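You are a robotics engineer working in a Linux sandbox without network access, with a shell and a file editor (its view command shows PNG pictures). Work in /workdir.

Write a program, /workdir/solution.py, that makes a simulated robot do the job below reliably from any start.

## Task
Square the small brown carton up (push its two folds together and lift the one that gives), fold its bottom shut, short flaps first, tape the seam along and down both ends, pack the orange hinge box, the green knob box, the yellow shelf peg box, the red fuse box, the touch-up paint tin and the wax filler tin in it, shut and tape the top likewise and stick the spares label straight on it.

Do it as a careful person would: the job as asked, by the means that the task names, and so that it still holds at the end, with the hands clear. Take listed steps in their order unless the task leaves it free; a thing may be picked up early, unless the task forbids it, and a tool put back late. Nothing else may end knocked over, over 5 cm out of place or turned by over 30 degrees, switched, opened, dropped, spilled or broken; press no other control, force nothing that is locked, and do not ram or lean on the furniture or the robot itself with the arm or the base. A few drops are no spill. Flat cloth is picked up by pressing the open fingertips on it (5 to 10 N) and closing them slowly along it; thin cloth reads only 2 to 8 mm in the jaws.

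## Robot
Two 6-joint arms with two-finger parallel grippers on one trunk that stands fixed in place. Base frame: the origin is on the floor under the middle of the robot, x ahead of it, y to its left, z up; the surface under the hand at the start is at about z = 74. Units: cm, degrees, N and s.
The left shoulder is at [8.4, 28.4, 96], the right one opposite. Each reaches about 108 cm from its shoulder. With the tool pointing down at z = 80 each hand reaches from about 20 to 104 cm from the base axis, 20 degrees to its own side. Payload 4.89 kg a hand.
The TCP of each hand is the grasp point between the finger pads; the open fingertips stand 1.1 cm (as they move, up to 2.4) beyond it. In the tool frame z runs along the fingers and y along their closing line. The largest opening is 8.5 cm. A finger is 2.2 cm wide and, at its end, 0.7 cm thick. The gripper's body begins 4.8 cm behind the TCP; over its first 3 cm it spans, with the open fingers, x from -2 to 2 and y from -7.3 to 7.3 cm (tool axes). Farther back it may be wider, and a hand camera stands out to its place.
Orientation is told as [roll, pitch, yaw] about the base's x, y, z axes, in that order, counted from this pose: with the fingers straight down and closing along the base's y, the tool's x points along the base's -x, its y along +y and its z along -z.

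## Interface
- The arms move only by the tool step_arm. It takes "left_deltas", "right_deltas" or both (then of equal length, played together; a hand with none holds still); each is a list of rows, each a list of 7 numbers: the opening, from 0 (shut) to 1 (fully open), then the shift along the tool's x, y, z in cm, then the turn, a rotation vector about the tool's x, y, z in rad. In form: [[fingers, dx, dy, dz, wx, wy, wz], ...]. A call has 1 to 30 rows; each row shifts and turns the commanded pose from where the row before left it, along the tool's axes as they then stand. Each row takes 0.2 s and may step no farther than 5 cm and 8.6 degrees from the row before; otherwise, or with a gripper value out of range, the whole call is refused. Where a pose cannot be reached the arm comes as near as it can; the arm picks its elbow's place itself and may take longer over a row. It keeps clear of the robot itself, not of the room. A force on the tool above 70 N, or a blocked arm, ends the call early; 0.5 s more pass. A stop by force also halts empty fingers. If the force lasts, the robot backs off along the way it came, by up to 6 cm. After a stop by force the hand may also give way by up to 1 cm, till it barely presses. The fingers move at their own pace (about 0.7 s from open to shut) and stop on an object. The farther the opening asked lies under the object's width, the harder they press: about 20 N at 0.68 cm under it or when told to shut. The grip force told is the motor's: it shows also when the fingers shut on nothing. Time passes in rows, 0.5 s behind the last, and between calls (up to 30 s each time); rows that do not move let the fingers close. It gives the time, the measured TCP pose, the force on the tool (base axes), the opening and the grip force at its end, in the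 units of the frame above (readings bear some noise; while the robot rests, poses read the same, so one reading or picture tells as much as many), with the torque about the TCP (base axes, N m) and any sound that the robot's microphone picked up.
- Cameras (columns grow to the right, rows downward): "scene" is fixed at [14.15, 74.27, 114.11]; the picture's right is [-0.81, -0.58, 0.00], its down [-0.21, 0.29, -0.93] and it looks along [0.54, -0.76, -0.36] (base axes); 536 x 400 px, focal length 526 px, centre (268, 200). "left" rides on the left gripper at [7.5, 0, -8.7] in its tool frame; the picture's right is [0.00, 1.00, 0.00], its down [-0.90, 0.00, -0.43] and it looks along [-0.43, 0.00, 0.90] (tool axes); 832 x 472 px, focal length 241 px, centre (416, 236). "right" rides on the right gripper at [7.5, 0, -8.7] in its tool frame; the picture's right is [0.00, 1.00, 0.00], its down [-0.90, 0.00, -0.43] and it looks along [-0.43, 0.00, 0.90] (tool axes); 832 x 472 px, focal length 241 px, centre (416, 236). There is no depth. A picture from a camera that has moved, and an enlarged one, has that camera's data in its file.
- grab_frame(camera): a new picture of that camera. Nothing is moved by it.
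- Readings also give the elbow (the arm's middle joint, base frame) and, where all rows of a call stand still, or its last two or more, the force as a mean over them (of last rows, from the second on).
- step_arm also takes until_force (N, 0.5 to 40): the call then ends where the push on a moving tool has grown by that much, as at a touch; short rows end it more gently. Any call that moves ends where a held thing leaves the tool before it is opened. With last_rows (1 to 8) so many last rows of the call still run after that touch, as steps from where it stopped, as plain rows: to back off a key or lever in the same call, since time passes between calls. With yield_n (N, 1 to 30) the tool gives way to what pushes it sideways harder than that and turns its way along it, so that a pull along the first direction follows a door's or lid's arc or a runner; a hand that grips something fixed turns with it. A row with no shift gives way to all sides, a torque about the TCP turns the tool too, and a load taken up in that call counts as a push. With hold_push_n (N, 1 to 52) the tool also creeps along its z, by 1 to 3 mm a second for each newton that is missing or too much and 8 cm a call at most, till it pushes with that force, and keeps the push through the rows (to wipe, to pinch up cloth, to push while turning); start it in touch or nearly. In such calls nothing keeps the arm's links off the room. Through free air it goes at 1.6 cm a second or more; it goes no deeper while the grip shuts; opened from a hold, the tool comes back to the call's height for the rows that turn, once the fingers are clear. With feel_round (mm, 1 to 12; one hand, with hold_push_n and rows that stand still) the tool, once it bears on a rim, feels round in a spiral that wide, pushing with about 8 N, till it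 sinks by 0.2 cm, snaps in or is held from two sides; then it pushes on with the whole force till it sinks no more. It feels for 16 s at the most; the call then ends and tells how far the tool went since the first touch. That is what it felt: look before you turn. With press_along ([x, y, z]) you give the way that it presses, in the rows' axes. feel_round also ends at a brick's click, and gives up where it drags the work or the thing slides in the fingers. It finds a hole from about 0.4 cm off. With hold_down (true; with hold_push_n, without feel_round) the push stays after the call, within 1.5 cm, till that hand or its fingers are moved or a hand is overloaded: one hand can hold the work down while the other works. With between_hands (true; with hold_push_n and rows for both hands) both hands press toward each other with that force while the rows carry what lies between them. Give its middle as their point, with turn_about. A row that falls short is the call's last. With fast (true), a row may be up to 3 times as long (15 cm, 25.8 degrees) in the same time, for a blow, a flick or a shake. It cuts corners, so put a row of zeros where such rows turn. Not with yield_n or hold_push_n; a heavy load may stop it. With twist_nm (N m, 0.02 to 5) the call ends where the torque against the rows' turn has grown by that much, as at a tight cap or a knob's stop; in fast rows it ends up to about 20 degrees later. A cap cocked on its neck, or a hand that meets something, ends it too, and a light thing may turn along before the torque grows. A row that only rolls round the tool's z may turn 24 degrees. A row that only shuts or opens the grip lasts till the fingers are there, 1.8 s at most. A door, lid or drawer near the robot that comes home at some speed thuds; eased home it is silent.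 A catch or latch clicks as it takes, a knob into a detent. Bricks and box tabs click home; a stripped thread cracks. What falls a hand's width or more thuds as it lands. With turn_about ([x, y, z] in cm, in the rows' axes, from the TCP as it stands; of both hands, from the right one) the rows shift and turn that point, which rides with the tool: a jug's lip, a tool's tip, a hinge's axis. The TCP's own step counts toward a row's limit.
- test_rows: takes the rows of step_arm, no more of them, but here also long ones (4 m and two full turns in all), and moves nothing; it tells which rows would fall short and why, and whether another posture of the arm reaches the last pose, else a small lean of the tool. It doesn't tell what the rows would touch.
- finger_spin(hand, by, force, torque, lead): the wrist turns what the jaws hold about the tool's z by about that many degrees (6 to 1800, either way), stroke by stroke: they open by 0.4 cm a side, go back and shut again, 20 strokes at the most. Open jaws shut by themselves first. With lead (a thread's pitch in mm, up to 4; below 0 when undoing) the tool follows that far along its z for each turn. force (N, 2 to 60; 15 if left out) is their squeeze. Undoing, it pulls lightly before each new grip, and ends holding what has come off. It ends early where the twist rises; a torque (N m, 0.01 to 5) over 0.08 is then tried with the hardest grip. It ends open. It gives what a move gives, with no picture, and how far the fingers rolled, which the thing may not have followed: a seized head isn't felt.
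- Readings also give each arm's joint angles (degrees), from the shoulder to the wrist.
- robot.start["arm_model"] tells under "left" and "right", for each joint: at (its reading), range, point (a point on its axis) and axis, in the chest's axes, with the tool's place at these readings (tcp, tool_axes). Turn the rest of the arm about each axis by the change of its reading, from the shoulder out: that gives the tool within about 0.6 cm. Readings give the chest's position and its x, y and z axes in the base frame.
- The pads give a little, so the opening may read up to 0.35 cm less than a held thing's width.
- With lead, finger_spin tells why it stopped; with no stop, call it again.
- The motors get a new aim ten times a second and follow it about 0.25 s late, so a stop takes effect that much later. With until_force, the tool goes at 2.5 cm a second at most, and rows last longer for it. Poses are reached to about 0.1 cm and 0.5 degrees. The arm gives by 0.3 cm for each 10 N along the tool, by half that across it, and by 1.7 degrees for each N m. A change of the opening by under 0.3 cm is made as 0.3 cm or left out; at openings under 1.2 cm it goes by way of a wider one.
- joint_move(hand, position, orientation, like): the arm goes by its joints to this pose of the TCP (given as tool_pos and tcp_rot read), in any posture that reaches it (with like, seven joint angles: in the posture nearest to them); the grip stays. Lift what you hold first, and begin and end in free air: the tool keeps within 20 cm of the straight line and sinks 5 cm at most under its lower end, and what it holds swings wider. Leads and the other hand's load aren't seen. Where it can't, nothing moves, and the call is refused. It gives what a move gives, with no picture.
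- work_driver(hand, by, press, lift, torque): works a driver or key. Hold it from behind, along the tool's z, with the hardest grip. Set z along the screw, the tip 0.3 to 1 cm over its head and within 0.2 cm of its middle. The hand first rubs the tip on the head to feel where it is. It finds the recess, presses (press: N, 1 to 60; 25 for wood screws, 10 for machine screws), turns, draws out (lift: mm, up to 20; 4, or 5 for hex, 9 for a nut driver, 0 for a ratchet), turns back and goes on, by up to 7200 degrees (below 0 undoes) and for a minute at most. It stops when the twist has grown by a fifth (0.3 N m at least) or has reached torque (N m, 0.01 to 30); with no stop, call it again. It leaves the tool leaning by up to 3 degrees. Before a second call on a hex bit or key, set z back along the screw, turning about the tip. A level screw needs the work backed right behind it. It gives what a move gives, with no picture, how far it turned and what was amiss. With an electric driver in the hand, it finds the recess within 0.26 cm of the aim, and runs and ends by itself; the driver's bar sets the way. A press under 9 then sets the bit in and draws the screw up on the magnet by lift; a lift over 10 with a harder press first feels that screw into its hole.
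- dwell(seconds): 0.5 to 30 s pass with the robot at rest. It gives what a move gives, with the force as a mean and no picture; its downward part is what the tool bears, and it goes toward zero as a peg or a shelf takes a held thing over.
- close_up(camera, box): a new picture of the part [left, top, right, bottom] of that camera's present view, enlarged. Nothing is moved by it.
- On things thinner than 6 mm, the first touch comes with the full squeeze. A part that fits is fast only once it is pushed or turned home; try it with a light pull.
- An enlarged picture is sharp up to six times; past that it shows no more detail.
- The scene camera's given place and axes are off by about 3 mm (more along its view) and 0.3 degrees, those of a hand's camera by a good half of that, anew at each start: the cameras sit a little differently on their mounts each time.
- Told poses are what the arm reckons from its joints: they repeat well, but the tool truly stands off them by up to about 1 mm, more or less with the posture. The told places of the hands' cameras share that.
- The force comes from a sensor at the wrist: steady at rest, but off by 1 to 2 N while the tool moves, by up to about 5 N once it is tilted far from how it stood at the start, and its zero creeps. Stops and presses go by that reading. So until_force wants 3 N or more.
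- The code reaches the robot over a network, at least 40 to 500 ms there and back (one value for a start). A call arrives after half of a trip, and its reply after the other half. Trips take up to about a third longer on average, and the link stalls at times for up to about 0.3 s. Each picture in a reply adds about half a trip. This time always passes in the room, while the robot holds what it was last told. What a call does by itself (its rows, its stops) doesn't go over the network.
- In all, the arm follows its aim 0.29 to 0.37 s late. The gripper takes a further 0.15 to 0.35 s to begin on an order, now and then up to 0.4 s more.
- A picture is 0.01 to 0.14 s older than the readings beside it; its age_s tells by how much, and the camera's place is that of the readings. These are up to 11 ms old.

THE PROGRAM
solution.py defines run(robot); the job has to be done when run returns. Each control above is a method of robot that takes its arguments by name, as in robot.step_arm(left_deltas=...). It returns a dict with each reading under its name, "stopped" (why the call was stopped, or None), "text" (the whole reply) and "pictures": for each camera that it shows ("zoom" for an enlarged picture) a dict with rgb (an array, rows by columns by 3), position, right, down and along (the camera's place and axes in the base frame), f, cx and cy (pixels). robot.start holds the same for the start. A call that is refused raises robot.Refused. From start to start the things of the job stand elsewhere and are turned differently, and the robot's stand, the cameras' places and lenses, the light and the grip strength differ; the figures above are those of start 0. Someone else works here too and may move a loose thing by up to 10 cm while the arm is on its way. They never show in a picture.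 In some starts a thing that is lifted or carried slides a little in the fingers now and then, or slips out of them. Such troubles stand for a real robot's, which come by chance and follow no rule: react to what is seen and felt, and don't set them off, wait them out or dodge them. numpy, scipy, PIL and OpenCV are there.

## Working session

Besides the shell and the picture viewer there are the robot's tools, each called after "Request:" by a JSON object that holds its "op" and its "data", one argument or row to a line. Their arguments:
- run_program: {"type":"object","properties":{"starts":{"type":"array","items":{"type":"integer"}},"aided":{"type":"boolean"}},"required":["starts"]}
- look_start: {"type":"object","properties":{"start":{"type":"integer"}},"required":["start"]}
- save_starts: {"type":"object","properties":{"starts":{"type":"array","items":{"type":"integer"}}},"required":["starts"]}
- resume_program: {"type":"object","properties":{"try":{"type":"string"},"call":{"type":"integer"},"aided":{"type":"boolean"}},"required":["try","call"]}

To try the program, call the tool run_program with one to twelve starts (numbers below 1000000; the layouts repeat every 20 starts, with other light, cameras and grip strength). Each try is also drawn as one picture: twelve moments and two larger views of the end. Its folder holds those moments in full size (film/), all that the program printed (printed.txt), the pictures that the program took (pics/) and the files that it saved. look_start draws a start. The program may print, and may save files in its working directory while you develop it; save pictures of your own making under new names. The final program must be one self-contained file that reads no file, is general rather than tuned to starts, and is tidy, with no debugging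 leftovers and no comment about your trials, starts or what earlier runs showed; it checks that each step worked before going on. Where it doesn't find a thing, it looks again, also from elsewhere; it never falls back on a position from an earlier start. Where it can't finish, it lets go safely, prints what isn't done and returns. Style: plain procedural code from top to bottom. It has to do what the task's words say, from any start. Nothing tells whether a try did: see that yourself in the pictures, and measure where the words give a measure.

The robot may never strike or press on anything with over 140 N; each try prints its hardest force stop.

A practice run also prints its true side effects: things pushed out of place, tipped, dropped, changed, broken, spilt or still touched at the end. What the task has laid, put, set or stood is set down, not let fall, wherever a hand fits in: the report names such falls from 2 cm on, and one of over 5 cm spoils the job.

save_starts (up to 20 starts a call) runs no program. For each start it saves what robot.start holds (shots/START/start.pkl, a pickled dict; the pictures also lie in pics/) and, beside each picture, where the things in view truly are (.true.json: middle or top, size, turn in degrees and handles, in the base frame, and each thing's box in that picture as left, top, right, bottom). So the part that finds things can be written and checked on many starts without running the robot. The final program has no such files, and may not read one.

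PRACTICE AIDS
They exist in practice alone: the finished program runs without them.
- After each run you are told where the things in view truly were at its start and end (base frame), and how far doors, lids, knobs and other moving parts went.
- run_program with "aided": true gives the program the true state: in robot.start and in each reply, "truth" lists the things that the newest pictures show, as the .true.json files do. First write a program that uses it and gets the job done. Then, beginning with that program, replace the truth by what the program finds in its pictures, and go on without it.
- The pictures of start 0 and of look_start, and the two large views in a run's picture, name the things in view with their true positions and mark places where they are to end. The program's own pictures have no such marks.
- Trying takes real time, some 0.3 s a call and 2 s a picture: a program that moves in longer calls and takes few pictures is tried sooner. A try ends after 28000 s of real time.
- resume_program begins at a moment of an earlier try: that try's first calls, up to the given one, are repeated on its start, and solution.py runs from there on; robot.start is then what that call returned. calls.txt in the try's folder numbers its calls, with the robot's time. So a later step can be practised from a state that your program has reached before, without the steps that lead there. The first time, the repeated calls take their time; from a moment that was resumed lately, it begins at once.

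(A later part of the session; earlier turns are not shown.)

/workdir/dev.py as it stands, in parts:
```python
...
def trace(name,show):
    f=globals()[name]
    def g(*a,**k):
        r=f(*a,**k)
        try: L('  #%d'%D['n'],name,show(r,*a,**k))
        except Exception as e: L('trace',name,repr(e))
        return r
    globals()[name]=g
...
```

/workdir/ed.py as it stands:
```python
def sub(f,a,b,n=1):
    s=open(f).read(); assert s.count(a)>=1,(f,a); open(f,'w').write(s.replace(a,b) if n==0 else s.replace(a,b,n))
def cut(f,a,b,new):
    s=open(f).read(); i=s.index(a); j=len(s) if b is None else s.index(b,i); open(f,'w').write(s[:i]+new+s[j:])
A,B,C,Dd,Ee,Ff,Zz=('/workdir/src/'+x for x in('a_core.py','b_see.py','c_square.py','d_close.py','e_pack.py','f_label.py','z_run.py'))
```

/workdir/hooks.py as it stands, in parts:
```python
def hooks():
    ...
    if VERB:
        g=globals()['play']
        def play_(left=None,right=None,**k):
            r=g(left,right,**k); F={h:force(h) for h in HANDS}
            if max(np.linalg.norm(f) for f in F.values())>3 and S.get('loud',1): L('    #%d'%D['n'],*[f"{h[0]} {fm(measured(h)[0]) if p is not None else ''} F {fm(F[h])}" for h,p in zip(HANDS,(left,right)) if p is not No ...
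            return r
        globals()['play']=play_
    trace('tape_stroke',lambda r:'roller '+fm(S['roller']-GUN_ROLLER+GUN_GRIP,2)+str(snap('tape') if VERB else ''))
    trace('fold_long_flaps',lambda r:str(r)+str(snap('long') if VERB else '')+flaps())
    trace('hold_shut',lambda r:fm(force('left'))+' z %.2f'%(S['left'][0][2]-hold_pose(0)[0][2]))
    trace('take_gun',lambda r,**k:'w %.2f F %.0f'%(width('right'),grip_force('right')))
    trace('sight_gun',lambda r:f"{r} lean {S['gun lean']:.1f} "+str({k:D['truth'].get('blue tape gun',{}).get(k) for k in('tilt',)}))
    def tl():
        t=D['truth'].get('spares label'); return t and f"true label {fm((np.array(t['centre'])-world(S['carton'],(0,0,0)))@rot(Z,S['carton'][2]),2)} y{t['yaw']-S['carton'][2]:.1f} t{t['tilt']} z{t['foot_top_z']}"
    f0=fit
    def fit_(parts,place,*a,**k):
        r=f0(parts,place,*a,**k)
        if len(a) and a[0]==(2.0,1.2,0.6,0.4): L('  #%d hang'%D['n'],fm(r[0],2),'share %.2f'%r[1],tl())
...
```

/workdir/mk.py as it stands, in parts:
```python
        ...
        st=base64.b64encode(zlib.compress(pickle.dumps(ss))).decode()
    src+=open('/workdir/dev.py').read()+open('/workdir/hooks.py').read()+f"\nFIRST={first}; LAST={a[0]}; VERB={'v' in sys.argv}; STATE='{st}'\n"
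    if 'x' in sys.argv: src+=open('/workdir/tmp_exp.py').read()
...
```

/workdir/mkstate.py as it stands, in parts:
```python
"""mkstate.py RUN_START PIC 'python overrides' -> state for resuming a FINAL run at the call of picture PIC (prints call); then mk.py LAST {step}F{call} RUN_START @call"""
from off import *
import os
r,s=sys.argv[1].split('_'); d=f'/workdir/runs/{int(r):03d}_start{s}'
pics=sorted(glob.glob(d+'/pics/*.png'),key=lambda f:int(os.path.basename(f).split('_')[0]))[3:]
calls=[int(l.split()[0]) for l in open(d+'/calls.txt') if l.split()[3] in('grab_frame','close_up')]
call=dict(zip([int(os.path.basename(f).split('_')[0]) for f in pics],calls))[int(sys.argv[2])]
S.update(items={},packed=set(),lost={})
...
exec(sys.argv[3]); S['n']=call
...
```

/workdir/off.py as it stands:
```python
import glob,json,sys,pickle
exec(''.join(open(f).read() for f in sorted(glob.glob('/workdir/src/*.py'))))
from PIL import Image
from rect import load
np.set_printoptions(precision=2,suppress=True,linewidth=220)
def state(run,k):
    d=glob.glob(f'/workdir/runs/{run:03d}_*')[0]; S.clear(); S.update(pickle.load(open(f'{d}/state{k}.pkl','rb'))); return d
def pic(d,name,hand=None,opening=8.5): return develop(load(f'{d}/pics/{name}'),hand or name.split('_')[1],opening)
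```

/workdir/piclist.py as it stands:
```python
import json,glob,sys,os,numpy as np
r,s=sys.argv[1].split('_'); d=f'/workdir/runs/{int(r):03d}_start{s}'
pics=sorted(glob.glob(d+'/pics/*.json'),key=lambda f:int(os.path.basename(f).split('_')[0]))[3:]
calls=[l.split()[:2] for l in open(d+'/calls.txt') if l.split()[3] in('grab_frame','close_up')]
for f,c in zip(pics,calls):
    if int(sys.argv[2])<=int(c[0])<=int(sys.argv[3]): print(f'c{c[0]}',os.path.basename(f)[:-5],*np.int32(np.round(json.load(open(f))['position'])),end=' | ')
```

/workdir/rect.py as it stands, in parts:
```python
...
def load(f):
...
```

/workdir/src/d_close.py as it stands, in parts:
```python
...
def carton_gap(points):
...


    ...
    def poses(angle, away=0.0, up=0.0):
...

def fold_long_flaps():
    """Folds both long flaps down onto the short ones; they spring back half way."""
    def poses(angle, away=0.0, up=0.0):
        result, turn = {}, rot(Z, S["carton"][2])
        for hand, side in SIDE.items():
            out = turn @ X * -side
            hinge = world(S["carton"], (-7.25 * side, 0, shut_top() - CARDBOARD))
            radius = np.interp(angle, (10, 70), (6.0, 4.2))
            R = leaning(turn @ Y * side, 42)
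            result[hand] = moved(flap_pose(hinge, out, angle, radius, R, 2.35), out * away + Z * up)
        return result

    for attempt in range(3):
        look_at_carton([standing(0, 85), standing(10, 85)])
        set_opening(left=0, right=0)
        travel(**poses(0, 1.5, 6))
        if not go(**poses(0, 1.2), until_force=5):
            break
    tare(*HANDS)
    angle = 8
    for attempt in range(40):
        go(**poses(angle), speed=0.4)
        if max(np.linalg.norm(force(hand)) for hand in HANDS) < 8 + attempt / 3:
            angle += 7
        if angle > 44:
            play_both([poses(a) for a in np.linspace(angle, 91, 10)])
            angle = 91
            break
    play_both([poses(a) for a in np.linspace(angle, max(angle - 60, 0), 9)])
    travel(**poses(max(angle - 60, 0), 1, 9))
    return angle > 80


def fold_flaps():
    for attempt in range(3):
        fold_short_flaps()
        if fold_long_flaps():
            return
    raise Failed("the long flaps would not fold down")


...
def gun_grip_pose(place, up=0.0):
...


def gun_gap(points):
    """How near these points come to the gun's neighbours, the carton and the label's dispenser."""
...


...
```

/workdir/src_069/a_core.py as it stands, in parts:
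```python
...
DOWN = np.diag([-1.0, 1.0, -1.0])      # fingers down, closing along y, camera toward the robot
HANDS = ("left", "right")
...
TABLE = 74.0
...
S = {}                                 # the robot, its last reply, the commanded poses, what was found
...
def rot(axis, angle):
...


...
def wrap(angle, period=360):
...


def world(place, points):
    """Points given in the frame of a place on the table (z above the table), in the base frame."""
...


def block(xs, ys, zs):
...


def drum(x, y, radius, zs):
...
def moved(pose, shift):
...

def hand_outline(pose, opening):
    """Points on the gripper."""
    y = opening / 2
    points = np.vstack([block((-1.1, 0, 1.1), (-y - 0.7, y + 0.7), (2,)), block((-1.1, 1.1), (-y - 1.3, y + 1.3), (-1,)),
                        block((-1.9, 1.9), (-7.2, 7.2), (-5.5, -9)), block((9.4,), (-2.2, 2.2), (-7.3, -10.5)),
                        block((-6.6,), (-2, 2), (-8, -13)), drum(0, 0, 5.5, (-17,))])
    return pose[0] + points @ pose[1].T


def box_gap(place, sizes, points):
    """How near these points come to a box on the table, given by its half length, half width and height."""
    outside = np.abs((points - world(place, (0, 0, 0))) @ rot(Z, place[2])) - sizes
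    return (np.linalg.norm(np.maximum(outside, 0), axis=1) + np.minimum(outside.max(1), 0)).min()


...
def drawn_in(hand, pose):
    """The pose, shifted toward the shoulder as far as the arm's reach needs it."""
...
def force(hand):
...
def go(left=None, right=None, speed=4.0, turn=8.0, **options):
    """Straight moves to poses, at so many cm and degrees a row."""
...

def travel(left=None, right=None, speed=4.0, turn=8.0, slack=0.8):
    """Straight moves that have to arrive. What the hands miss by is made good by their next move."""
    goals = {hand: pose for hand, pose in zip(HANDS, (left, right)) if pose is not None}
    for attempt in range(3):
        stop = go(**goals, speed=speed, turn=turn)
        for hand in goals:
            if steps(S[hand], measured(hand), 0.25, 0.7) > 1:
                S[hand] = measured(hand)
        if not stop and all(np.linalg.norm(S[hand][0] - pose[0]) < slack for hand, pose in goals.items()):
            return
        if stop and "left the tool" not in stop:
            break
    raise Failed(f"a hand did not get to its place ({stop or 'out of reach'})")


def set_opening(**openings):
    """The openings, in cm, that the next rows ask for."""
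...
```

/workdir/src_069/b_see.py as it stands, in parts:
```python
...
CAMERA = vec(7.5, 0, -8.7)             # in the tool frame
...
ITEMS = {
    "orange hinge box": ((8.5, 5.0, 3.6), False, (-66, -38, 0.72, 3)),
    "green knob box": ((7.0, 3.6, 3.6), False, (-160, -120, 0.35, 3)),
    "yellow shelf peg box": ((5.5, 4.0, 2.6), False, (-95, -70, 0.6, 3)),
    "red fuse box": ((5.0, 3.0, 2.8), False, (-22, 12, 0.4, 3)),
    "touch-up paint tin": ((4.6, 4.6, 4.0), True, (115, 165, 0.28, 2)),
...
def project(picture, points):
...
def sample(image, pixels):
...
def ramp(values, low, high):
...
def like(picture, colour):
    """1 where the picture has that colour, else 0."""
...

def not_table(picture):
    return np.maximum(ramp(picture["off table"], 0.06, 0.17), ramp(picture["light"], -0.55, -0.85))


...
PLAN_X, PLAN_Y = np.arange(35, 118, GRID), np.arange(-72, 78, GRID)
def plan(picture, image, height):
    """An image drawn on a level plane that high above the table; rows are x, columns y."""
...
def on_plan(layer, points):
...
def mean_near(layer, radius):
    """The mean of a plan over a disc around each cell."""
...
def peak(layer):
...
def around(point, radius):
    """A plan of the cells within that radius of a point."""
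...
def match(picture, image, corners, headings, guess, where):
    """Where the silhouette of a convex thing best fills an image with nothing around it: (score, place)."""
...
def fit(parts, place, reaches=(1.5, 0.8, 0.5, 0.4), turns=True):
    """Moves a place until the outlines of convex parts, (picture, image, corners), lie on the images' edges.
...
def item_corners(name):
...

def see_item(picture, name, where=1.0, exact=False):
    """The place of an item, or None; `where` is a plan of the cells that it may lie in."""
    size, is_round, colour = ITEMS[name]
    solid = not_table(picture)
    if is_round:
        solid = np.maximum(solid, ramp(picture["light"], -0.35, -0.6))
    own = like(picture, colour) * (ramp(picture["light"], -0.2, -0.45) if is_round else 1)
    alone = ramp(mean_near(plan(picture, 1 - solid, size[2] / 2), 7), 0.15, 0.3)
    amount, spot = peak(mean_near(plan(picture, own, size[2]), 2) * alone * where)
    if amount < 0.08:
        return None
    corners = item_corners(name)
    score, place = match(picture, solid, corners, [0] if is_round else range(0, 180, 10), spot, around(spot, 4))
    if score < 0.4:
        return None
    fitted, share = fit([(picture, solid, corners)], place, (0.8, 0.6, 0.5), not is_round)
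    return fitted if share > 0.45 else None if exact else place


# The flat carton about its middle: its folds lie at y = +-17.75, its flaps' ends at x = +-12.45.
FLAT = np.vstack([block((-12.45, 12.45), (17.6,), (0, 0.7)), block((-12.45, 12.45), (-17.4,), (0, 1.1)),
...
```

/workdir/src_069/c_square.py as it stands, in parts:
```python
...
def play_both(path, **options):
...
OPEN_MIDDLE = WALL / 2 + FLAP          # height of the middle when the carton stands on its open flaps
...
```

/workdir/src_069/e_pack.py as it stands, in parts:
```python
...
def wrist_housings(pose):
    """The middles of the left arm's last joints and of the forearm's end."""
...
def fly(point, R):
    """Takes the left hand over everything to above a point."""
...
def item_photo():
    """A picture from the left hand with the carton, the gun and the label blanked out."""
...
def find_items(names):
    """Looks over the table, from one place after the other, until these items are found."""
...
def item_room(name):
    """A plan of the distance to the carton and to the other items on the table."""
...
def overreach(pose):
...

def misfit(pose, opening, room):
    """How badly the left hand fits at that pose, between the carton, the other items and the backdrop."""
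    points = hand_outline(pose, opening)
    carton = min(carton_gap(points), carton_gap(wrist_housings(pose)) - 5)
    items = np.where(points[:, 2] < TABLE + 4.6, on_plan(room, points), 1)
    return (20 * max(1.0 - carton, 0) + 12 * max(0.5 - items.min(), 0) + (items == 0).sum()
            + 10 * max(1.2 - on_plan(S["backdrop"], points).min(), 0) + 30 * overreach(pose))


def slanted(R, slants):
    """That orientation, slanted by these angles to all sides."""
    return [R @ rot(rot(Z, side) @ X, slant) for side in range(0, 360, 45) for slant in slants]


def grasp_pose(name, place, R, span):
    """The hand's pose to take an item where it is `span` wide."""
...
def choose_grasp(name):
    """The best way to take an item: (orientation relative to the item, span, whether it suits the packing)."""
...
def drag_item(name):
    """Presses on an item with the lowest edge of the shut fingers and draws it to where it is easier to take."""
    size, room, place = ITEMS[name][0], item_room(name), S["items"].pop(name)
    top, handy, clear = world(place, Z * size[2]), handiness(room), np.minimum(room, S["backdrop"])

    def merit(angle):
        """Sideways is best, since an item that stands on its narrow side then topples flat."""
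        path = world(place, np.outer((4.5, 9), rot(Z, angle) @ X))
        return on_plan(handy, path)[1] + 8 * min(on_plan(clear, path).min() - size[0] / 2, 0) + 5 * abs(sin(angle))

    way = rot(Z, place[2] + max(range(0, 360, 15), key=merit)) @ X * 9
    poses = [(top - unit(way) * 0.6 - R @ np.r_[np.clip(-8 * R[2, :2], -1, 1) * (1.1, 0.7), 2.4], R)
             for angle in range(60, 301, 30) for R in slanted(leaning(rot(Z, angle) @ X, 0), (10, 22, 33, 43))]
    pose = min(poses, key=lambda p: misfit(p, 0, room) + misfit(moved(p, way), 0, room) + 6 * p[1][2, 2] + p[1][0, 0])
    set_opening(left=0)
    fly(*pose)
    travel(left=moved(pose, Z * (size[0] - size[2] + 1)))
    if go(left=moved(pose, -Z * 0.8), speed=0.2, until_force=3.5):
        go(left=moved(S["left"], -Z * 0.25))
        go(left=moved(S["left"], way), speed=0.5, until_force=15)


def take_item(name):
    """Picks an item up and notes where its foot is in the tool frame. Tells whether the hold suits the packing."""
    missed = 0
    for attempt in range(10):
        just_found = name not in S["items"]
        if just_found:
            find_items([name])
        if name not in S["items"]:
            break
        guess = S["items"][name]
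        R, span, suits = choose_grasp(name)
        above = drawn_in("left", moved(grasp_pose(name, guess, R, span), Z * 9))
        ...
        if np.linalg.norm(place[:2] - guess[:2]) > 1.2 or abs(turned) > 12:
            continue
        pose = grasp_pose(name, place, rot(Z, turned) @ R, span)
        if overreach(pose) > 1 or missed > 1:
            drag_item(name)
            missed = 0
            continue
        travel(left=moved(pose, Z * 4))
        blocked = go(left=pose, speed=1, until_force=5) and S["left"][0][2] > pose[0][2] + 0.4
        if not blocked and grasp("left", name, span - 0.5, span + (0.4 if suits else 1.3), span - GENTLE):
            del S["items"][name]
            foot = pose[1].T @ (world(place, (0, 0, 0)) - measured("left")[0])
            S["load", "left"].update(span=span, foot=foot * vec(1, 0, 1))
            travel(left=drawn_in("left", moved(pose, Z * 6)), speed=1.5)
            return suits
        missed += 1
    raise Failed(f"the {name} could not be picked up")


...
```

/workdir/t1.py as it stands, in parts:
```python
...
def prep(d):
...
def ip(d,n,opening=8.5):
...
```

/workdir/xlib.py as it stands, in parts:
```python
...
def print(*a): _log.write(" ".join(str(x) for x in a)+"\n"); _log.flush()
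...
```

View /workdir/v/ends.png

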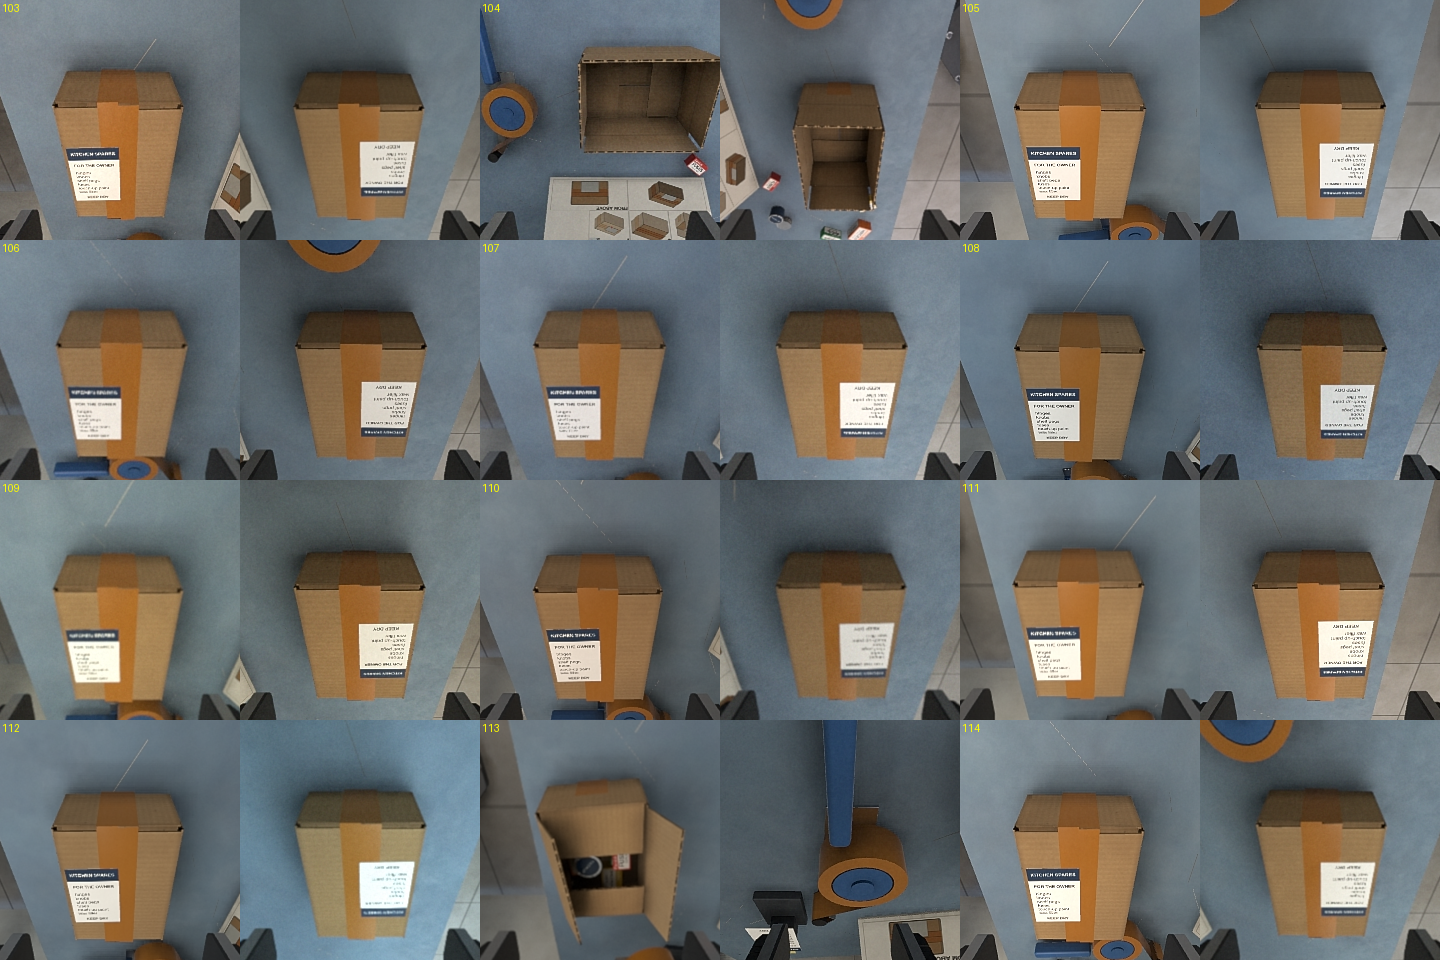

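```bash
cd /workdir && for d in runs/058_start* runs/053_start*; do grep -A3 -E "^== (3|7) " $d/log.txt | grep see_carton | sed 's/.*true c [^ ]* [^ ]* [^ ]*//' | awk 'NR==1||NR==3' | tr '\n' '|'; echo; done 2>/dev/null | cut -c1-200; grep -B1 -A6 "^== 7" runs/058_start70/log.txt | cut -c1-220
```

```text
 rbf=-0 bw=90 bbf=0 fbf=0 lw=90 lbf=0 rw=90| bw=89 btf=0 lw=91 ltf=0 rw=91 rtf=-0 ftf=-1|
 bbf=0 bw=90 fbf=0 lbf=0 lw=90 rbf=-0 rw=90| bw=90 btf=0 lw=90 ltf=0 ftf=-2 rw=90 rtf=-0|
 bbf=0 rbf=-0 bw=91 fbf=0 lbf=0 lw=89 rw=89| bw=89 btf=-0 lw=91 ltf=0 rw=91 rtf=-0 ftf=1|
 bbf=0 rbf=-0 bw=90 fbf=0 lbf=0 lw=90 rw=90| bw=90 btf=1 lw=90 ltf=0 rw=90 rtf=2 ftf=1|
 rbf=-0 bbf=0 rw=90 bw=90 fbf=0 lw=90 lbf=0| rw=92 bw=88 btf=-0 lw=92 ltf=0 rtf=-0 ftf=1|
 bw=90 bbf=0 rbf=-0 fbf=0 lw=90 lbf=0 rw=90| bw=89 btf=1 lw=91 ltf=-1 rw=91 rtf=-0 ftf=-2|
 bbf=0 fbf=0 lbf=0 bw=90 lw=90 rw=90 rbf=-0| bw=90 lw=90 ltf=0 btf=1 rw=90 rtf=-0 ftf=1|
 bbf=0 rbf=-0 bw=91 rw=89 fbf=0 lbf=0 lw=89| bw=88 rw=92 lw=92 ltf=0 btf=0 rtf=-0 ftf=-0|
 rbf=-0 bbf=0 bw=90 fbf=0 lbf=0 lw=90 rw=90| bw=90 btf=0 lw=90 ltf=0 ftf=1 rw=90 rtf=-0|
 bbf=0 rbf=-0 bw=89 fbf=0 lbf=0 lw=91 rw=91| btf=1 lw=92 ltf=0 rw=92 rtf=-0 ftf=-1|
 bbf=0 bw=90 fbf=0 lbf=0 lw=90 rbf=-0 rw=90| bw=89 btf=0 lw=91 ftf=1 ltf=0 rw=91 rtf=-0|
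 bw=91 bbf=0 rbf=-0 fbf=0 lw=89 lbf=0 rw=89|
 bbf=0 rbf=-0 bw=90 fbf=0 lbf=0 lw=90 rw=90| bw=90 btf=-0 lw=90 ltf=-0 rtf=-0 rw=90 ftf=-2|
 bbf=0 bw=92 fbf=0 lbf=0 lw=88 rbf=-0 rw=88|
 lbf=0 bbf=0 rbf=-0 fbf=0 bw=90 lw=90 rw=90| bw=89 lw=91 ltf=-0 btf=1 rw=91 rtf=0 ftf=-1|
 bbf=0 rbf=-0 bw=90 fbf=0 lbf=0 lw=90 rw=90| bw=88 btf=0 lw=92 ltf=0 rtf=-0 rw=92 ftf=0|
 bw=90 rbf=-0 bbf=0 fbf=0 lw=90 lbf=0 rw=90| bw=89 btf=0 lw=91 ltf=0 rw=91 rtf=-0 ftf=0|
 bbf=0 bw=89 fbf=0 lbf=0 lw=91 rw=91 rbf=-0| bw=89 lw=91 ltf=0 btf=0 rw=91 ftf=1 rtf=-0|
 rbf=-0 bw=90 bbf=0 fbf=0 lw=90 lbf=0 rw=90| bw=89 btf=0 lw=91 ltf=0 ftf=1 rw=91 rtf=-0|
 bbf=0 fbf=0 lbf=0 bw=90 lw=90 rw=90 rbf=-0| bw=90 lw=90 btf=0 ltf=-0 rw=90 rtf=-0 ftf=1|
 bbf=0 fbf=0 lbf=0 bw=91 lw=89 rbf=-0 rw=89|
 bw=90 bbf=0 fbf=0 lw=90 lbf=0 rw=90 rbf=-0| bw=89 btf=1 ftf=1 lw=91 ltf=0 rw=91 rtf=-0|
 lw=90 bbf=0 lbf=0 bw=90 fbf=0 rw=90 rbf=-0| lw=91 ltf=0 bw=89 ftf=-1 btf=0 rw=91 rtf=-0|
 bbf=0 rbf=-0 bw=91 lbf=0 fbf=0 lw=89 rw=89|
  #388 put_in ora -3.8,0.1,2.5 y90 t0 | gre 3.0,0.2,2.4 y-89 t3 | yel 1.5,-7.0,2.0 y-180 t0 | red 3.5,0.3,5.6 y-89 t3 | tou -3.2,0.3,6.3 y84 t0 | wax 0.1,7.5,1.9 y-65 t0
== 7 fold the top shut (call 389, clock 718, real 921) 
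  #392 see_carton 65.27,2.92,0.07 true c 57.8,3.0,79.2 y90.0 t90 bw=90 btf=1 lw=90 ltf=0 rw=90 rtf=2 ftf=1
  #405 see_carton 65.31,3.13,0.14 true c 57.9,3.0,79.2 y90.0 t90 bw=90 btf=1 lw=90 ltf=86 rw=90 rtf=87 ftf=1
  #416 fold_long_flaps Truebw=90 btf=41 lw=90 ltf=86 rw=90 rtf=87 ftf=42
== 8 tape the top (call 416, clock 764, real 989) 
  #419 see_carton 65.31,2.97,-0.35 true c 57.9,3.0,79.2 y89.0 t90 bw=90 btf=41 lw=90 ltf=86 rw=90 rtf=87 ftf=42
  #419 tape_shows False
```

```bash
cd /workdir
cat > p1.py <<'E'
from ed import *
cut(A,'def hand_outline','def box_gap','''def hand_outline(pose, opening):
    """Points on the gripper."""
    y = opening / 2
    fingers = np.vstack([block((-1.1, 0, 1.1), (-y - 0.7, y + 0.7), (2,)), block((-1.1, 1.1), (-y - 1.3, y + 1.3), (-1,))])
    body = np.vstack([block((-1.9, 1.9), np.linspace(-7.2, 7.2, 7), (-5.5, -9)), drum(0, 0, 5.5, (-17,))])
    camera = block((-6.6, 5.6, 9.4), (-2.2, 0, 2.2), (-7.3, -10.5, -13))
    return pose[0] + np.vstack([fingers, body, camera]) @ pose[1].T


''')
E
cat col.py | head -60; cat > t2.py <<'E'
from t1 import *
import pickle,glob
for d in sorted(glob.glob('runs/06[049]_start*'))[:24]:
    prep(d); S['middle']=OPEN_MIDDLE
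    pose=gun_grip_pose(S['gun']); print(d[-3:],round(gun_gap(hand_outline(pose,5.5)),1),end=' | ')
E
python3 t2.py
```

```text
from kin import *
def seg(a,b,r,tag,n=None):
    n=n or max(2,int(np.linalg.norm(b-a)/(r*.7))+1); return [(a+(b-a)*k,r,tag) for k in np.linspace(0,1,n)]
def hand(o):
    L=[]; k=o/8.5
    for s in(1,-1):
        for x in(-.6,.6): L+=seg(A(x,s*(o/2+.45),1.9-1.2*k**3),A(x,s*(o/2+.6),-2),.5,'finger')
        f=A(0,s*(2.55+o/2),-2.75-1.25*k**3); d=A(0,s*np.interp(k,[0,.6,1],[5.52,6.16,6.21]),np.interp(k,[0,.6,1],[-6.35,-7.7,-8.73]))
        L+=seg(f,d,.75,'link')+seg(d,A(0,s*3,-8.35),.75,'link')
        for x in(-1.3,1.3): L+=seg(A(x,s*(1.3+o/2),-2.7),A(x,s*1.3,-7.7),.7,'inner')
    L+=seg(A(0,0,-11),A(0,0,-14),4.1,'body')+[(A(x,y,-8.2),1.7,'body') for x in(-1.3,1.3) for y in(-2.3,0,2.3)]
    L+=[(A(7.5,0,-8.7),1.9,'cam')]+seg(A(7.5,0,-8.7),A(3.5,0,-13.5),.7,'cam')+[(A(-5,y,z),1.6,'box') for y in(-.6,.6) for z in(-9.3,-11.5)]
    return L
def arm(h,q,o):
    p,R,P,Ax=fk(h,q); W=p-R[:,2]*24.2
    a1=Ax[1]*np.sign(Ax[1]@(P[2]-P[1]-0)) # toward forearm plane
    e0=P[2]-a1*((P[2]-P[1])@a1)
    L=seg(P[1],e0,5.2,'upper')+seg(e0,P[2],5.7,'elbow')+seg(P[2],P[3],3.9,'fore')+seg(P[3],P[4],4.1,'w1')+seg(P[4],W,4.1,'w2')+seg(W,p-R[:,2]*15,4,'w3')
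    return L+[(p+R@c,r,t) for c,r,t in hand(o)]
def gun(c,G):
    P=lambda u,v,w=0:c+G@A(u-23.7,v+3.1,w)
    L=[]
    for w in(-1,1): L+=seg(P(-5,.4,w*.8),P(7,.4,w*.8),1.1,'handle')
    for w in(-1.5,1.5):
        L+=[(P(13+4.2*np.cos(a),3+4.2*np.sin(a),w),1.3,'roll') for a in np.arange(0,6.28,.4)]+[(P(23.7,-3.1,w),1.2,'roller')]+seg(P(22.3,-.5,w),P(17,0,w),.6,'blade')
    return L
def arr(L): return np.array([c for c,r,t in L]),np.array([r for c,r,t in L]),[t for c,r,t in L]
def gap(La,Lb):
    a,ra,ta=arr(La); b,rb,tb=arr(Lb); d=np.linalg.norm(a[:,None]-b[None],axis=2)-ra[:,None]-rb[None]
    i,j=np.unravel_index(d.argmin(),d.shape); return d[i,j],ta[i]+'/'+tb[j]
def boxgap(L,c,R,half,skip=()):
    L=[x for x in L if x[2] not in skip]; a,r,t=arr(L); e=np.abs((a-c)@R)-half
    d=np.linalg.norm(np.maximum(e,0),axis=1)+np.minimum(e.max(1),0)-r; return d.min(),t[d.argmin()]
def table(L,edge,top=74,skip=()): return boxgap(L,A(edge+40,0,top-20),np.eye(3),A(40,100,20),skip)
def reach(h,p,R): return np.linalg.norm(p-R[:,2]*24.2-A(6,42 if h=='left' else -42,96))
t79 6.1 | t80 4.4 | t81 4.2 | t82 6.3 | t83 15.7 | t84 4.2 | t85 5.9 | t86 -0.8 | t87 3.4 | t88 7.4 | t89 4.2 | t90 10.3 | 100 4.4 | 101 4.4 | 102 6.3 | t91 11.5 | t92 13.1 | t93 4.6 | t94 1.6 | t95 1.9 | t96 4.1 | t97 4.8 | t98 3.0 | t99 6.1 | 
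```

```bash
cd /workdir && cat > p1.py <<'E'
from ed import *
sub(A,'''    camera = block((-6.6, 5.6, 9.4), (-2.2, 0, 2.2), (-7.3, -10.5, -13))
''','''    camera = np.vstack([block((5.6, 9.4), (-2.2, 0, 2.2), (-7.3, -10.5)), block((-6.6,), (-2, 0, 2), (-8, -13))])
''')
sub(A,'''def travel(left=None, right=None, speed=4.0, turn=8.0, slack=0.8):''','''def travel(left=None, right=None, slack=0.8, **options):''')
sub(A,'''        stop = go(**goals, speed=speed, turn=turn)''','''        stop = go(**goals, **options)''')

sub(B,'''def not_table(picture):''','''def metal(picture):
    return ramp(picture["saturation"], 0.14, 0.1) * ramp(np.abs(picture["light"] - 0.05), 0.5, 0.4)


def not_table(picture):''')
cut(B,'''    amount, spot = peak(mean_near(plan(picture, own, size[2]), 2) * alone * where)''','''# The flat carton about''','''    cues = [mean_near(plan(picture, own, size[2]), 2)]
    if is_round and name in S["lost"]:     # a fallen tin may show its bare bottom
        cues.append(ramp(mean_near(plan(picture, metal(picture), size[2]), 1.8), 0.8, 1))
    for cue in cues:
        amount, spot = peak(cue * alone * where)
        if amount < 0.08:
            continue
        corners = item_corners(name)
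        score, place = match(picture, solid, corners, [0] if is_round else range(0, 180, 10), spot, around(spot, 4))
        fitted, share = fit([(picture, solid, corners)], place, (0.8, 0.6, 0.5), not is_round)
        if score > 0.4 and (share > 0.45 or not exact):
            return fitted if share > 0.45 else place
    return None


''')
E
python3 p1.py; cat > t2.py <<'E'
from t1 import *
d='runs/069_start104'; prep(d); S['lost']['wax filler tin']=1
for n in ('320_left','323_left','325_left','327_left','329_left'):
    p=ip(d,n); w=(S["backdrop"] > 1.5) * (PLAN_Y > S["gun"][1])
    print(n,see_item(p,'wax filler tin',w,True),see_item(p,'wax filler tin',w),see_item(p,'touch-up paint tin',w,True))
    cue=ramp(mean_near(plan(p, metal(p), 2.4), 1.8), 0.8, 1); solid=np.maximum(not_table(p), ramp(p["light"], -0.35, -0.6))
    alone = ramp(mean_near(plan(p, 1 - solid, 1.2), 7), 0.15, 0.3)
    print('   ',peak(cue*alone*w),peak(cue*alone*w*(1-around((89.2,41),4))))
E
python3 t2.py
```

```text
320_left None None [90.14 35.45  0.  ]Traceback (most recent call last):
  File "/workdir/p1.py", line 2, in <module>
    sub(A,'''    camera = block((-6.6, 5.6, 9.4), (-2.2, 0, 2.2), (-7.3, -10.5, -13))
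    ~~~^^^^^^^^^^^^^^^^^^^^^^^^^^^^^^^^^^^^^^^^^^^^^^^^^^^^^^^^^^^^^^^^^^^^^^^^^^^^^^
    ''','''    camera = np.vstack([block((5.6, 9.4), (-2.2, 0, 2.2), (-7.3, -10.5)), block((-6.6,), (-2, 0, 2), (-8, -13))])
    ^^^^^^^^^^^^^^^^^^^^^^^^^^^^^^^^^^^^^^^^^^^^^^^^^^^^^^^^^^^^^^^^^^^^^^^^^^^^^^^^^^^^^^^^^^^^^^^^^^^^^^^^^^^^^^^^^^^^^^^^
    ''')
    ^^^^
  File "/workdir/ed.py", line 2, in sub
    s=open(f).read(); assert s.count(a)>=1,(f,a); open(f,'w').write(s.replace(a,b) if n==0 else s.replace(a,b,n))
                             ^^^^^^^^^^^^^
AssertionError: ('/workdir/src/a_core.py', '    camera = block((-6.6, 5.6, 9.4), (-2.2, 0, 2.2), (-7.3, -10.5, -13))\n')
Traceback (most recent call last):
  File "/workdir/t2.py", line 6, in <module>
    cue=ramp(mean_near(plan(p, metal(p), 2.4), 1.8), 0.8, 1); solid=np.maximum(not_table(p), ramp(p["light"], -0.35, -0.6))
                               ^^^^^
NameError: name 'metal' is not defined. Did you mean: 'eval'?
```

```bash
cd /workdir && python3 - <<'E'
s=open('p1.py').read()
i=s.index("sub(A,'''    camera = block"); j=s.index("sub(A,'''def travel")
s=s[:i]+'''cut(A,'def hand_outline','def box_gap',\'\'\'def hand_outline(pose, opening):
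    """Points on the gripper."""
    y = opening / 2
    fingers = [block((-1.1, 0, 1.1), (-y - 0.7, y + 0.7), (2,)), block((-1.1, 1.1), (-y - 1.3, y + 1.3), (-1,))]
    body = [block((-1.9, 1.9), np.linspace(-7.2, 7.2, 7), (-5.5, -9)), drum(0, 0, 5.5, (-17,))]
    camera = [block((5.6, 9.4), (-2.2, 0, 2.2), (-7.3, -10.5)), block((-6.6,), (-2, 0, 2), (-8, -13))]
    return pose[0] + np.vstack(fingers + body + camera) @ pose[1].T


\'\'\')
'''+s[j:]
open('p1.py','w').write(s)
E
python3 p1.py && python3 t2.py; cat > t3.py <<'E'
from t1 import *
import pickle,glob
for d in sorted(glob.glob('runs/06[049]_start*'))[:24]:
    prep(d); S['middle']=OPEN_MIDDLE
    pose=gun_grip_pose(S['gun']); print(d[-3:],round(gun_gap(hand_outline(pose,5.5)),1),end=' | ')
E
python3 t3.py; grep -n "travel(" src/*.py | grep -v "travel(\(left\|right\|\*\*\)"
```

```text
320_left None [54.75 75.25  0.  ] [90.14 35.45  0.  ]
    (np.float32(0.99999994), array([58.  , 73.25])) (np.float32(0.99999994), array([58.  , 73.25]))
323_left None [ 40. -12.   0.] [90.2  35.75  0.  ]
    (np.float32(0.99999994), array([41.5 , -9.75])) (np.float32(0.99999994), array([41.5 , -9.75]))
325_left None [62.5 43.   0. ] [90.26 35.24  0.  ]
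    (np.float32(0.99999994), array([63.5 , 72.25])) (np.float32(0.99999994), array([63.5 , 72.25]))
327_left [89.05 41.12  0.  ] [89.05 41.12  0.  ] [88.65 41.35  0.  ]
    (np.float32(0.99999994), array([88.5 , 40.75])) (np.float32(0.99999994), array([95.  , 23.25]))
329_left None [61.  43.5  0. ] [90.05 35.27  0.  ]
    (np.float32(0.99999994), array([58.75, 72.  ])) (np.float32(0.99999994), array([58.75, 72.  ]))
t79 6.1 | t80 4.4 | t81 4.2 | t82 6.3 | t83 15.7 | t84 4.2 | t85 5.9 | t86 -0.8 | t87 3.4 | t88 7.4 | t89 4.2 | t90 10.3 | 100 4.4 | 101 4.4 | 102 6.3 | t91 11.5 | t92 13.1 | t93 4.6 | t94 1.6 | t95 1.9 | t96 4.1 | t97 4.8 | t98 3.0 | t99 6.1 | 
```

```bash
cd /workdir && cat > t2.py <<'E'
from t1 import *
import json,os
def cue_(p,h=2.4):
    m=plan(p, metal(p), h); return mean_near(m,2)-1.5*mean_near(m,4.5)
d='runs/069_start104'; prep(d); S['lost']['wax filler tin']=1
w=(S["backdrop"] > 1.5) * (PLAN_Y > S["gun"][1])*(PLAN_X>S['edge'])[:,None]
for n in ('320_left','323_left','325_left','327_left','329_left'):
    p=ip(d,n); c=cue_(p)
    print(n,peak(c*around((89.2,41),2)),peak(c*w*(1-around((89.2,41),4))))
for d in sorted(glob.glob('runs/06[49]_start*')):
    prep(d); w=(S["backdrop"] > 1.5) * (PLAN_Y > S["gun"][1])*(PLAN_X>S['edge'])[:,None]; out=[]
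    for f in sorted(glob.glob(d+'/pics/*_left.json'))[2:]:
        j=json.load(open(f))
        if j['position'][2]>121 and abs(j['right'][1])>.95 and len(out)<3:
            p=ip(d,os.path.basename(f)[:-5]); a,s=peak(cue_(p)*w); out.append('%.2f %s'%(a,np.int32(s)))
    print(d[-3:],out)
E
python3 t2.py
```

```text
320_left (np.float32(0.3943256), array([88.75, 41.5 ])) (np.float32(0.21506315), array([106. , -24.5]))
323_left (np.float32(0.3866282), array([88.5, 41.5])) (np.float32(0.4758808), array([88.75, 73.5 ]))
325_left (np.float32(0.4129045), array([88.75, 41.5 ])) (np.float32(0.4660994), array([96.5, 76. ]))
327_left (np.float32(0.46551406), array([89. , 41.5])) (np.float32(0.3008862), array([63.  , 75.75]))
329_left (np.float32(0.39952397), array([88.75, 41.5 ])) (np.float32(0.36947423), array([102.25,  71.  ]))
100 ['0.28 [116  10]']
101 ['0.51 [90  4]', '0.36 [88 63]', '0.52 [90  4]']
102 ['0.38 [77 24]', '0.35 [77 24]']
t91 ['0.35 [99 27]']
t92 ['0.26 [116  53]', '0.36 [89 14]']
t93 ['0.28 [106  77]']
t94 ['0.35 [75 46]', '0.18 [80 37]']
t95 ['0.39 [100  44]', '0.36 [106  76]', '0.35 [106  76]']
t96 ['0.25 [80 39]']
t97 ['0.32 [105  76]', '0.30 [117  65]']
t98 ['0.24 [96 32]', '0.35 [93 23]', '0.26 [109  36]']
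t99 ['0.37 [99 76]', '0.35 [99 76]', '0.34 [99 76]']
103 ['0.29 [68 29]']
104 ['0.26 [80 75]', '0.39 [88 41]', '0.48 [88 73]']
105 ['0.41 [106 -10]']
106 ['0.27 [88 30]', '0.31 [116  65]', '0.24 [56 44]']
107 ['0.29 [82 10]', '0.30 [ 89 -12]']
108 ['0.27 [79 18]']
109 ['0.32 [75 24]', '0.36 [89 73]', '0.25 [75 25]']
110 ['0.30 [106  76]', '0.25 [88 77]', '0.30 [106  76]']
111 ['0.35 [99 27]']
112 ['0.34 [78 26]', '0.39 [66 21]', '0.27 [116  11]']
113 ['0.37 [105  76]', '0.36 [101  21]', '0.36 [106  76]']
114 ['0.22 [90 21]']
```

```bash
cd /workdir && cat > t2.py <<'E'
from t1 import *
import json,os
def cands(p,w,name='wax filler tin'):
    size=ITEMS[name][0]; bare=metal(p)
    m=plan(p, bare, size[2]); c=(mean_near(m,2)-1.5*mean_near(m,4.5))*w; out=[]
    for k in range(4):
        a,s=peak(c); c=c*(1-around(s,4))
        if a<.2: break
        pl,sh=fit([(p,bare,drum(0,0,size[0]/2,(size[2],)))],np.r_[s,0],(0.8,.6,.5),False)
        px=project(p,world(pl,np.vstack([drum(0,0,r,(size[2],)) for r in(.6,1.2,1.8)])))[None]
        l=sample(p['light'],px); out.append((round(float(sh),2),round(float(a),2),'l %.2f sd %.2f'%(l.mean(),l.std()),*np.round(pl[:2],1).tolist()))
    return sorted(out)[::-1]
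d='runs/069_start104'; prep(d); S['lost']['wax filler tin']=1
w=(S["backdrop"] > 1.5) * (PLAN_Y > S["gun"][1])*(PLAN_X>S['edge'])[:,None]
for n in ('320_left','323_left','325_left','327_left','329_left'):
    print(n,cands(ip(d,n),w)[:2])
for d in sorted(glob.glob('runs/06[49]_start*')):
    prep(d); w=(S["backdrop"] > 1.5) * (PLAN_Y > S["gun"][1])*(PLAN_X>S['edge'])[:,None]; out=[];n=0
    for f in sorted(glob.glob(d+'/pics/*_left.json'))[2:]:
        j=json.load(open(f))
        if j['position'][2]>121 and abs(j['right'][1])>.95 and n<3:
            n+=1; out+=cands(ip(d,os.path.basename(f)[:-5]),w)
    print(d[-3:],sorted(out)[::-1][:2])
E
python3 t2.py
```

```text
320_left [(0.82, 0.39, 'l 0.16 sd 0.01', 88.9, 41.1), (0.2, 0.21, 'l -0.23 sd 0.09', 97.7, 73.6)]
323_left [(0.76, 0.39, 'l 0.21 sd 0.02', 88.9, 41.1), (0.44, 0.38, 'l 0.32 sd 0.13', 94.2, 23.2)]
325_left [(0.83, 0.41, 'l 0.13 sd 0.02', 88.9, 41.1), (0.21, 0.47, 'l -0.18 sd 0.04', 97.0, 76.0)]
327_left [(0.9, 0.47, 'l 0.07 sd 0.01', 89.1, 41.1), (0.5, 0.25, 'l -0.18 sd 0.05', 96.6, 74.3)]
329_left [(0.71, 0.4, 'l 0.13 sd 0.01', 88.8, 41.1), (0.38, 0.26, 'l -0.17 sd 0.03', 92.4, 72.2)]
100 [(0.51, 0.22, 'l -0.59 sd 0.34', 72.8, 24.7), (0.36, 0.23, 'l 0.33 sd 0.20', 86.9, 26.0)]
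101 [(0.57, 0.52, 'l 0.20 sd 0.16', 90.4, 4.9), (0.54, 0.36, 'l -0.18 sd 0.07', 88.7, 64.4)]
102 [(0.58, 0.38, 'l 0.07 sd 0.39', 76.6, 24.0), (0.52, 0.35, 'l -0.02 sd 0.40', 76.5, 24.0)]
t91 [(0.47, 0.25, 'l 0.24 sd 0.21', 86.6, 37.6), (0.38, 0.24, 'l 0.18 sd 0.07', 105.5, -15.7)]
t92 [(0.69, 0.36, 'l 0.38 sd 0.12', 90.7, 13.9), (0.35, 0.32, 'l -0.43 sd 0.36', 81.3, 11.3)]
t93 [(0.22, 0.28, 'l 0.07 sd 0.10', 106.6, 76.8)]
t94 [(0.33, 0.29, 'l 0.07 sd 0.44', 89.2, 21.4), (0.27, 0.35, 'l 0.29 sd 0.17', 75.1, 46.6)]
t95 [(0.55, 0.3, 'l 0.35 sd 0.17', 91.9, 33.4), (0.47, 0.26, 'l 0.23 sd 0.35', 99.5, 45.4)]
t96 [(0.54, 0.21, 'l 0.15 sd 0.29', 93.9, 19.1), (0.18, 0.25, 'l 0.35 sd 0.16', 80.3, 39.6)]
t97 [(0.5, 0.27, 'l -0.18 sd 0.18', 82.8, 36.4), (0.32, 0.3, 'l 0.16 sd 0.05', 118.1, 64.9)]
t98 [(0.45, 0.3, 'l 0.45 sd 0.10', 95.7, 32.5), (0.42, 0.24, 'l 0.43 sd 0.07', 96.9, 32.3)]
t99 [(0.41, 0.31, 'l -0.22 sd 0.37', 83.9, 22.0), (0.38, 0.28, 'l -0.29 sd 0.35', 84.0, 22.0)]
103 [(0.48, 0.26, 'l 0.21 sd 0.27', 63.9, 18.6), (0.26, 0.28, 'l 0.26 sd 0.30', 75.0, 17.7)]
104 [(0.82, 0.39, 'l 0.16 sd 0.01', 88.9, 41.1), (0.76, 0.39, 'l 0.21 sd 0.02', 88.9, 41.1)]
105 [(0.59, 0.26, 'l -0.00 sd 0.45', 87.8, 40.4), (0.53, 0.41, 'l 0.28 sd 0.06', 107.5, -10.9)]
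106 [(0.76, 0.24, 'l 0.09 sd 0.16', 55.9, 44.8), (0.75, 0.24, 'l 0.17 sd 0.17', 56.0, 44.8)]
107 [(0.69, 0.3, 'l 0.19 sd 0.08', 90.8, -12.3), (0.5, 0.28, 'l 0.10 sd 0.36', 68.9, 34.7)]
108 [(0.27, 0.25, 'l -0.10 sd 0.28', 53.1, 68.5), (0.24, 0.23, 'l 0.17 sd 0.32', 73.0, 40.0)]
109 [(0.57, 0.36, 'l 0.24 sd 0.12', 94.5, 22.9), (0.38, 0.3, 'l 0.32 sd 0.20', 89.7, 30.0)]
110 [(0.3, 0.25, 'l 0.33 sd 0.18', 76.1, 40.6), (0.23, 0.25, 'l -0.09 sd 0.08', 88.6, 77.3)]
111 [(0.57, 0.26, 'l 0.20 sd 0.23', 86.4, 37.4), (0.43, 0.24, 'l 0.17 sd 0.07', 105.5, -15.8)]
112 [(0.81, 0.34, 'l 0.11 sd 0.15', 90.5, 13.9), (0.49, 0.3, 'l 0.31 sd 0.15', 75.4, 35.3)]
113 [(0.55, 0.36, 'l 0.37 sd 0.12', 101.9, 20.5), (0.46, 0.26, 'l 0.43 sd 0.09', 102.7, 19.9)]
114 [(0.57, 0.22, 'l -0.03 sd 0.56', 88.9, 21.5)]
```

```bash
cd /workdir && cat > p1.py <<'E'
from ed import *
cut(B,'def metal(picture):','def not_table','')
cut(B,'def see_item(','# The flat carton about','''def see_tin_bottom(picture, size, where):
    """The place of a tin that lies upside down, a disc of even grey, or None."""
    grey = ramp(picture["saturation"], 0.14, 0.1) * ramp(np.abs(picture["light"] - 0.05), 0.5, 0.4)
    bare, light = plan(picture, grey, size[2]), plan(picture, picture["light"], size[2])
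    even = mean_near(light ** 2, 1.6) - mean_near(light, 1.6) ** 2 < 0.05 ** 2
    discs = (mean_near(bare, 2) - 1.5 * mean_near(bare, 4.5)) * even * where
    for attempt in range(3):
        amount, spot = peak(discs)
        place, share = fit([(picture, grey, drum(0, 0, size[0] / 2, size[2:]))], np.r_[spot, 0], (0.8, 0.6, 0.5), False)
        if amount > 0.25 and share > 0.6:
            return place
        discs *= 1 - around(spot, 4)
    return None


def see_item(picture, name, where=1.0, exact=False):
    """The place of an item, or None; `where` is a plan of the cells that it may lie in."""
    size, is_round, colour = ITEMS[name]
    place = see_tin_bottom(picture, size, where) if is_round and name in S["lost"] else None
    if place is not None:
        return place
    solid = not_table(picture)
    if is_round:
        solid = np.maximum(solid, ramp(picture["light"], -0.35, -0.6))
    own = like(picture, colour) * (ramp(picture["light"], -0.2, -0.45) if is_round else 1)
    alone = ramp(mean_near(plan(picture, 1 - solid, size[2] / 2), 7), 0.15, 0.3)
    amount, spot = peak(mean_near(plan(picture, own, size[2]), 2) * alone * where)
    if amount < 0.08:
        return None
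    corners = item_corners(name)
    score, place = match(picture, solid, corners, [0] if is_round else range(0, 180, 10), spot, around(spot, 4))
    if score < 0.4:
        return None
    fitted, share = fit([(picture, solid, corners)], place, (0.8, 0.6, 0.5), not is_round)
    return fitted if share > 0.45 else None if exact else place


''')

cut(Ee,'def misfit(','def slanted(','''def carton_clearance(pose, opening):
    return min(carton_gap(hand_outline(pose, opening)), carton_gap(wrist_housings(pose)) - 5)


def misfit(pose, opening, room):
    """How badly the left hand fits at that pose, between the carton, the other items and the backdrop."""
    points = hand_outline(pose, opening)
    items = np.where(points[:, 2] < TABLE + 4.6, on_plan(room, points), 1)
    return (20 * max(1.5 - carton_clearance(pose, opening), 0) + 12 * max(0.5 - items.min(), 0) + (items == 0).sum()
            + 10 * max(1.2 - on_plan(S["backdrop"], points).min(), 0) + 30 * overreach(pose))


def come_down(pose):
    """Takes the left hand down to a pose, feeling its way if the carton is near."""
    travel(left=pose, **(dict(until_force=10) if carton_clearance(pose, S["opening", "left"]) < 3.5 else {}))


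''')
sub(Ee,'''    size, room, place = ITEMS[name][0], item_room(name), S["items"].pop(name)
''','''    size, room, guess = ITEMS[name][0], item_room(name), S["items"].pop(name)
    set_opening(left=8.5)
    fly(world(guess, (0, 0, 24)) + X * CAMERA[0], DOWN)
    place = see_item(item_photo(), name, around(guess, 13))
    if place is None:
        return
''')
sub(Ee,'''    travel(left=moved(pose, Z * (size[0] - size[2] + 1)))''','''    come_down(moved(pose, Z * (size[0] - size[2] + 1)))''')
cut(Ee,'''    missed = 0
    for attempt in range(10):''','''        blocked = go(left=pose''','''    trouble = 0
    for attempt in range(14):
        if name not in S["items"]:
            find_items([name])
        if name not in S["items"]:
            break
        guess = S["items"][name]
        R, span, suits = choose_grasp(name)
        pose = grasp_pose(name, guess, R, span)
        if trouble > 3 or overreach(pose) > 1 or carton_clearance(pose, span + 2.2) < 1.2:
            drag_item(name)
            trouble = 0
            continue
        trouble += 1
        above = drawn_in("left", moved(pose, Z * 9))
        set_opening(left=span + 2.2)
        fly(*above)
        come_down(above)
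        place = see_item(item_photo(), name, around(guess, 13), exact=attempt < 3)
        if place is None:
            del S["items"][name]
            continue
        S["items"][name] = place
        turned = 0 if ITEMS[name][1] else wrap(place[2] - guess[2], 180)
        if np.linalg.norm(place[:2] - guess[:2]) > 1.2 or abs(turned) > 12:
            continue
        pose = grasp_pose(name, place, rot(Z, turned) @ R, span)
        come_down(moved(pose, Z * 4))
''')
sub(Ee,'''        missed += 1
''','''        trouble += 1
''')

sub(Dd,'''def fold_long_flaps():
    """Folds both long flaps down onto the short ones; they spring back half way."""''','''def fold_long_flaps(first):
    """Folds both long flaps down from that angle on; they spring back half way. Tells whether both went down."""''')
sub(Dd,'''        travel(**poses(0, 1.5, 6))
        if not go(**poses(0, 1.2), until_force=5):''','''        travel(**poses(first, 1.5, 6))
        if not go(**poses(first, 1.2), until_force=5):''')
sub(Dd,'''            break
    play_both([poses(a) for a in np.linspace(angle, max(angle - 60, 0), 9)])''','''            break
    both_felt = min(np.linalg.norm(force(hand)) for hand in HANDS) > 2.5
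    play_both([poses(a) for a in np.linspace(angle, max(angle - 60, 0), 9)])''')
sub(Dd,'''    return angle > 80
''','''    return angle > 80 and both_felt
''')
sub(Dd,'''        if fold_long_flaps():''','''        if fold_long_flaps(0) or fold_long_flaps(-35):''')
sub('hooks.py',"trace('fold_long_flaps',lambda r:str(r)","trace('fold_long_flaps',lambda r,*a:str(r)+D.get('felt','')")
sub('hooks.py',"    trace('hold_shut'","""    pb=play_both
    def pb_(path,**k):
        if len(path)==9: D['felt']=' felt '+fm([np.linalg.norm(force(h)) for h in HANDS])+' '
        return pb(path,**k)
    globals()['play_both']=pb_
    trace('hold_shut'""")
E
python3 p1.py; python3 mkstate.py 69_104 318 "S['lost']={'wax filler tin':vec(89,41,80)}"; python3 mkstate.py 69_113 399 "S['packed']=set(list(PACKING)[:4]); S['lost']={'red fuse box':vec(80,16,98)}"; python3 piclist.py 69_104 255 280
```

```text
call 274 [70.  3.  0.] -66.75
call 353 [74.    4.25  0.  ] -62.5
c256 299_left 61 32 130 | c259 302_left 77 45 91 | c271 315_left 70 27 117 | c272 316_right 70 -21 117 | c274 318_right 70 -28 125 | c276 320_left 61 32 130 | c278 323_left 47 42 126 | c280 325_left 69 12 124 | 
```

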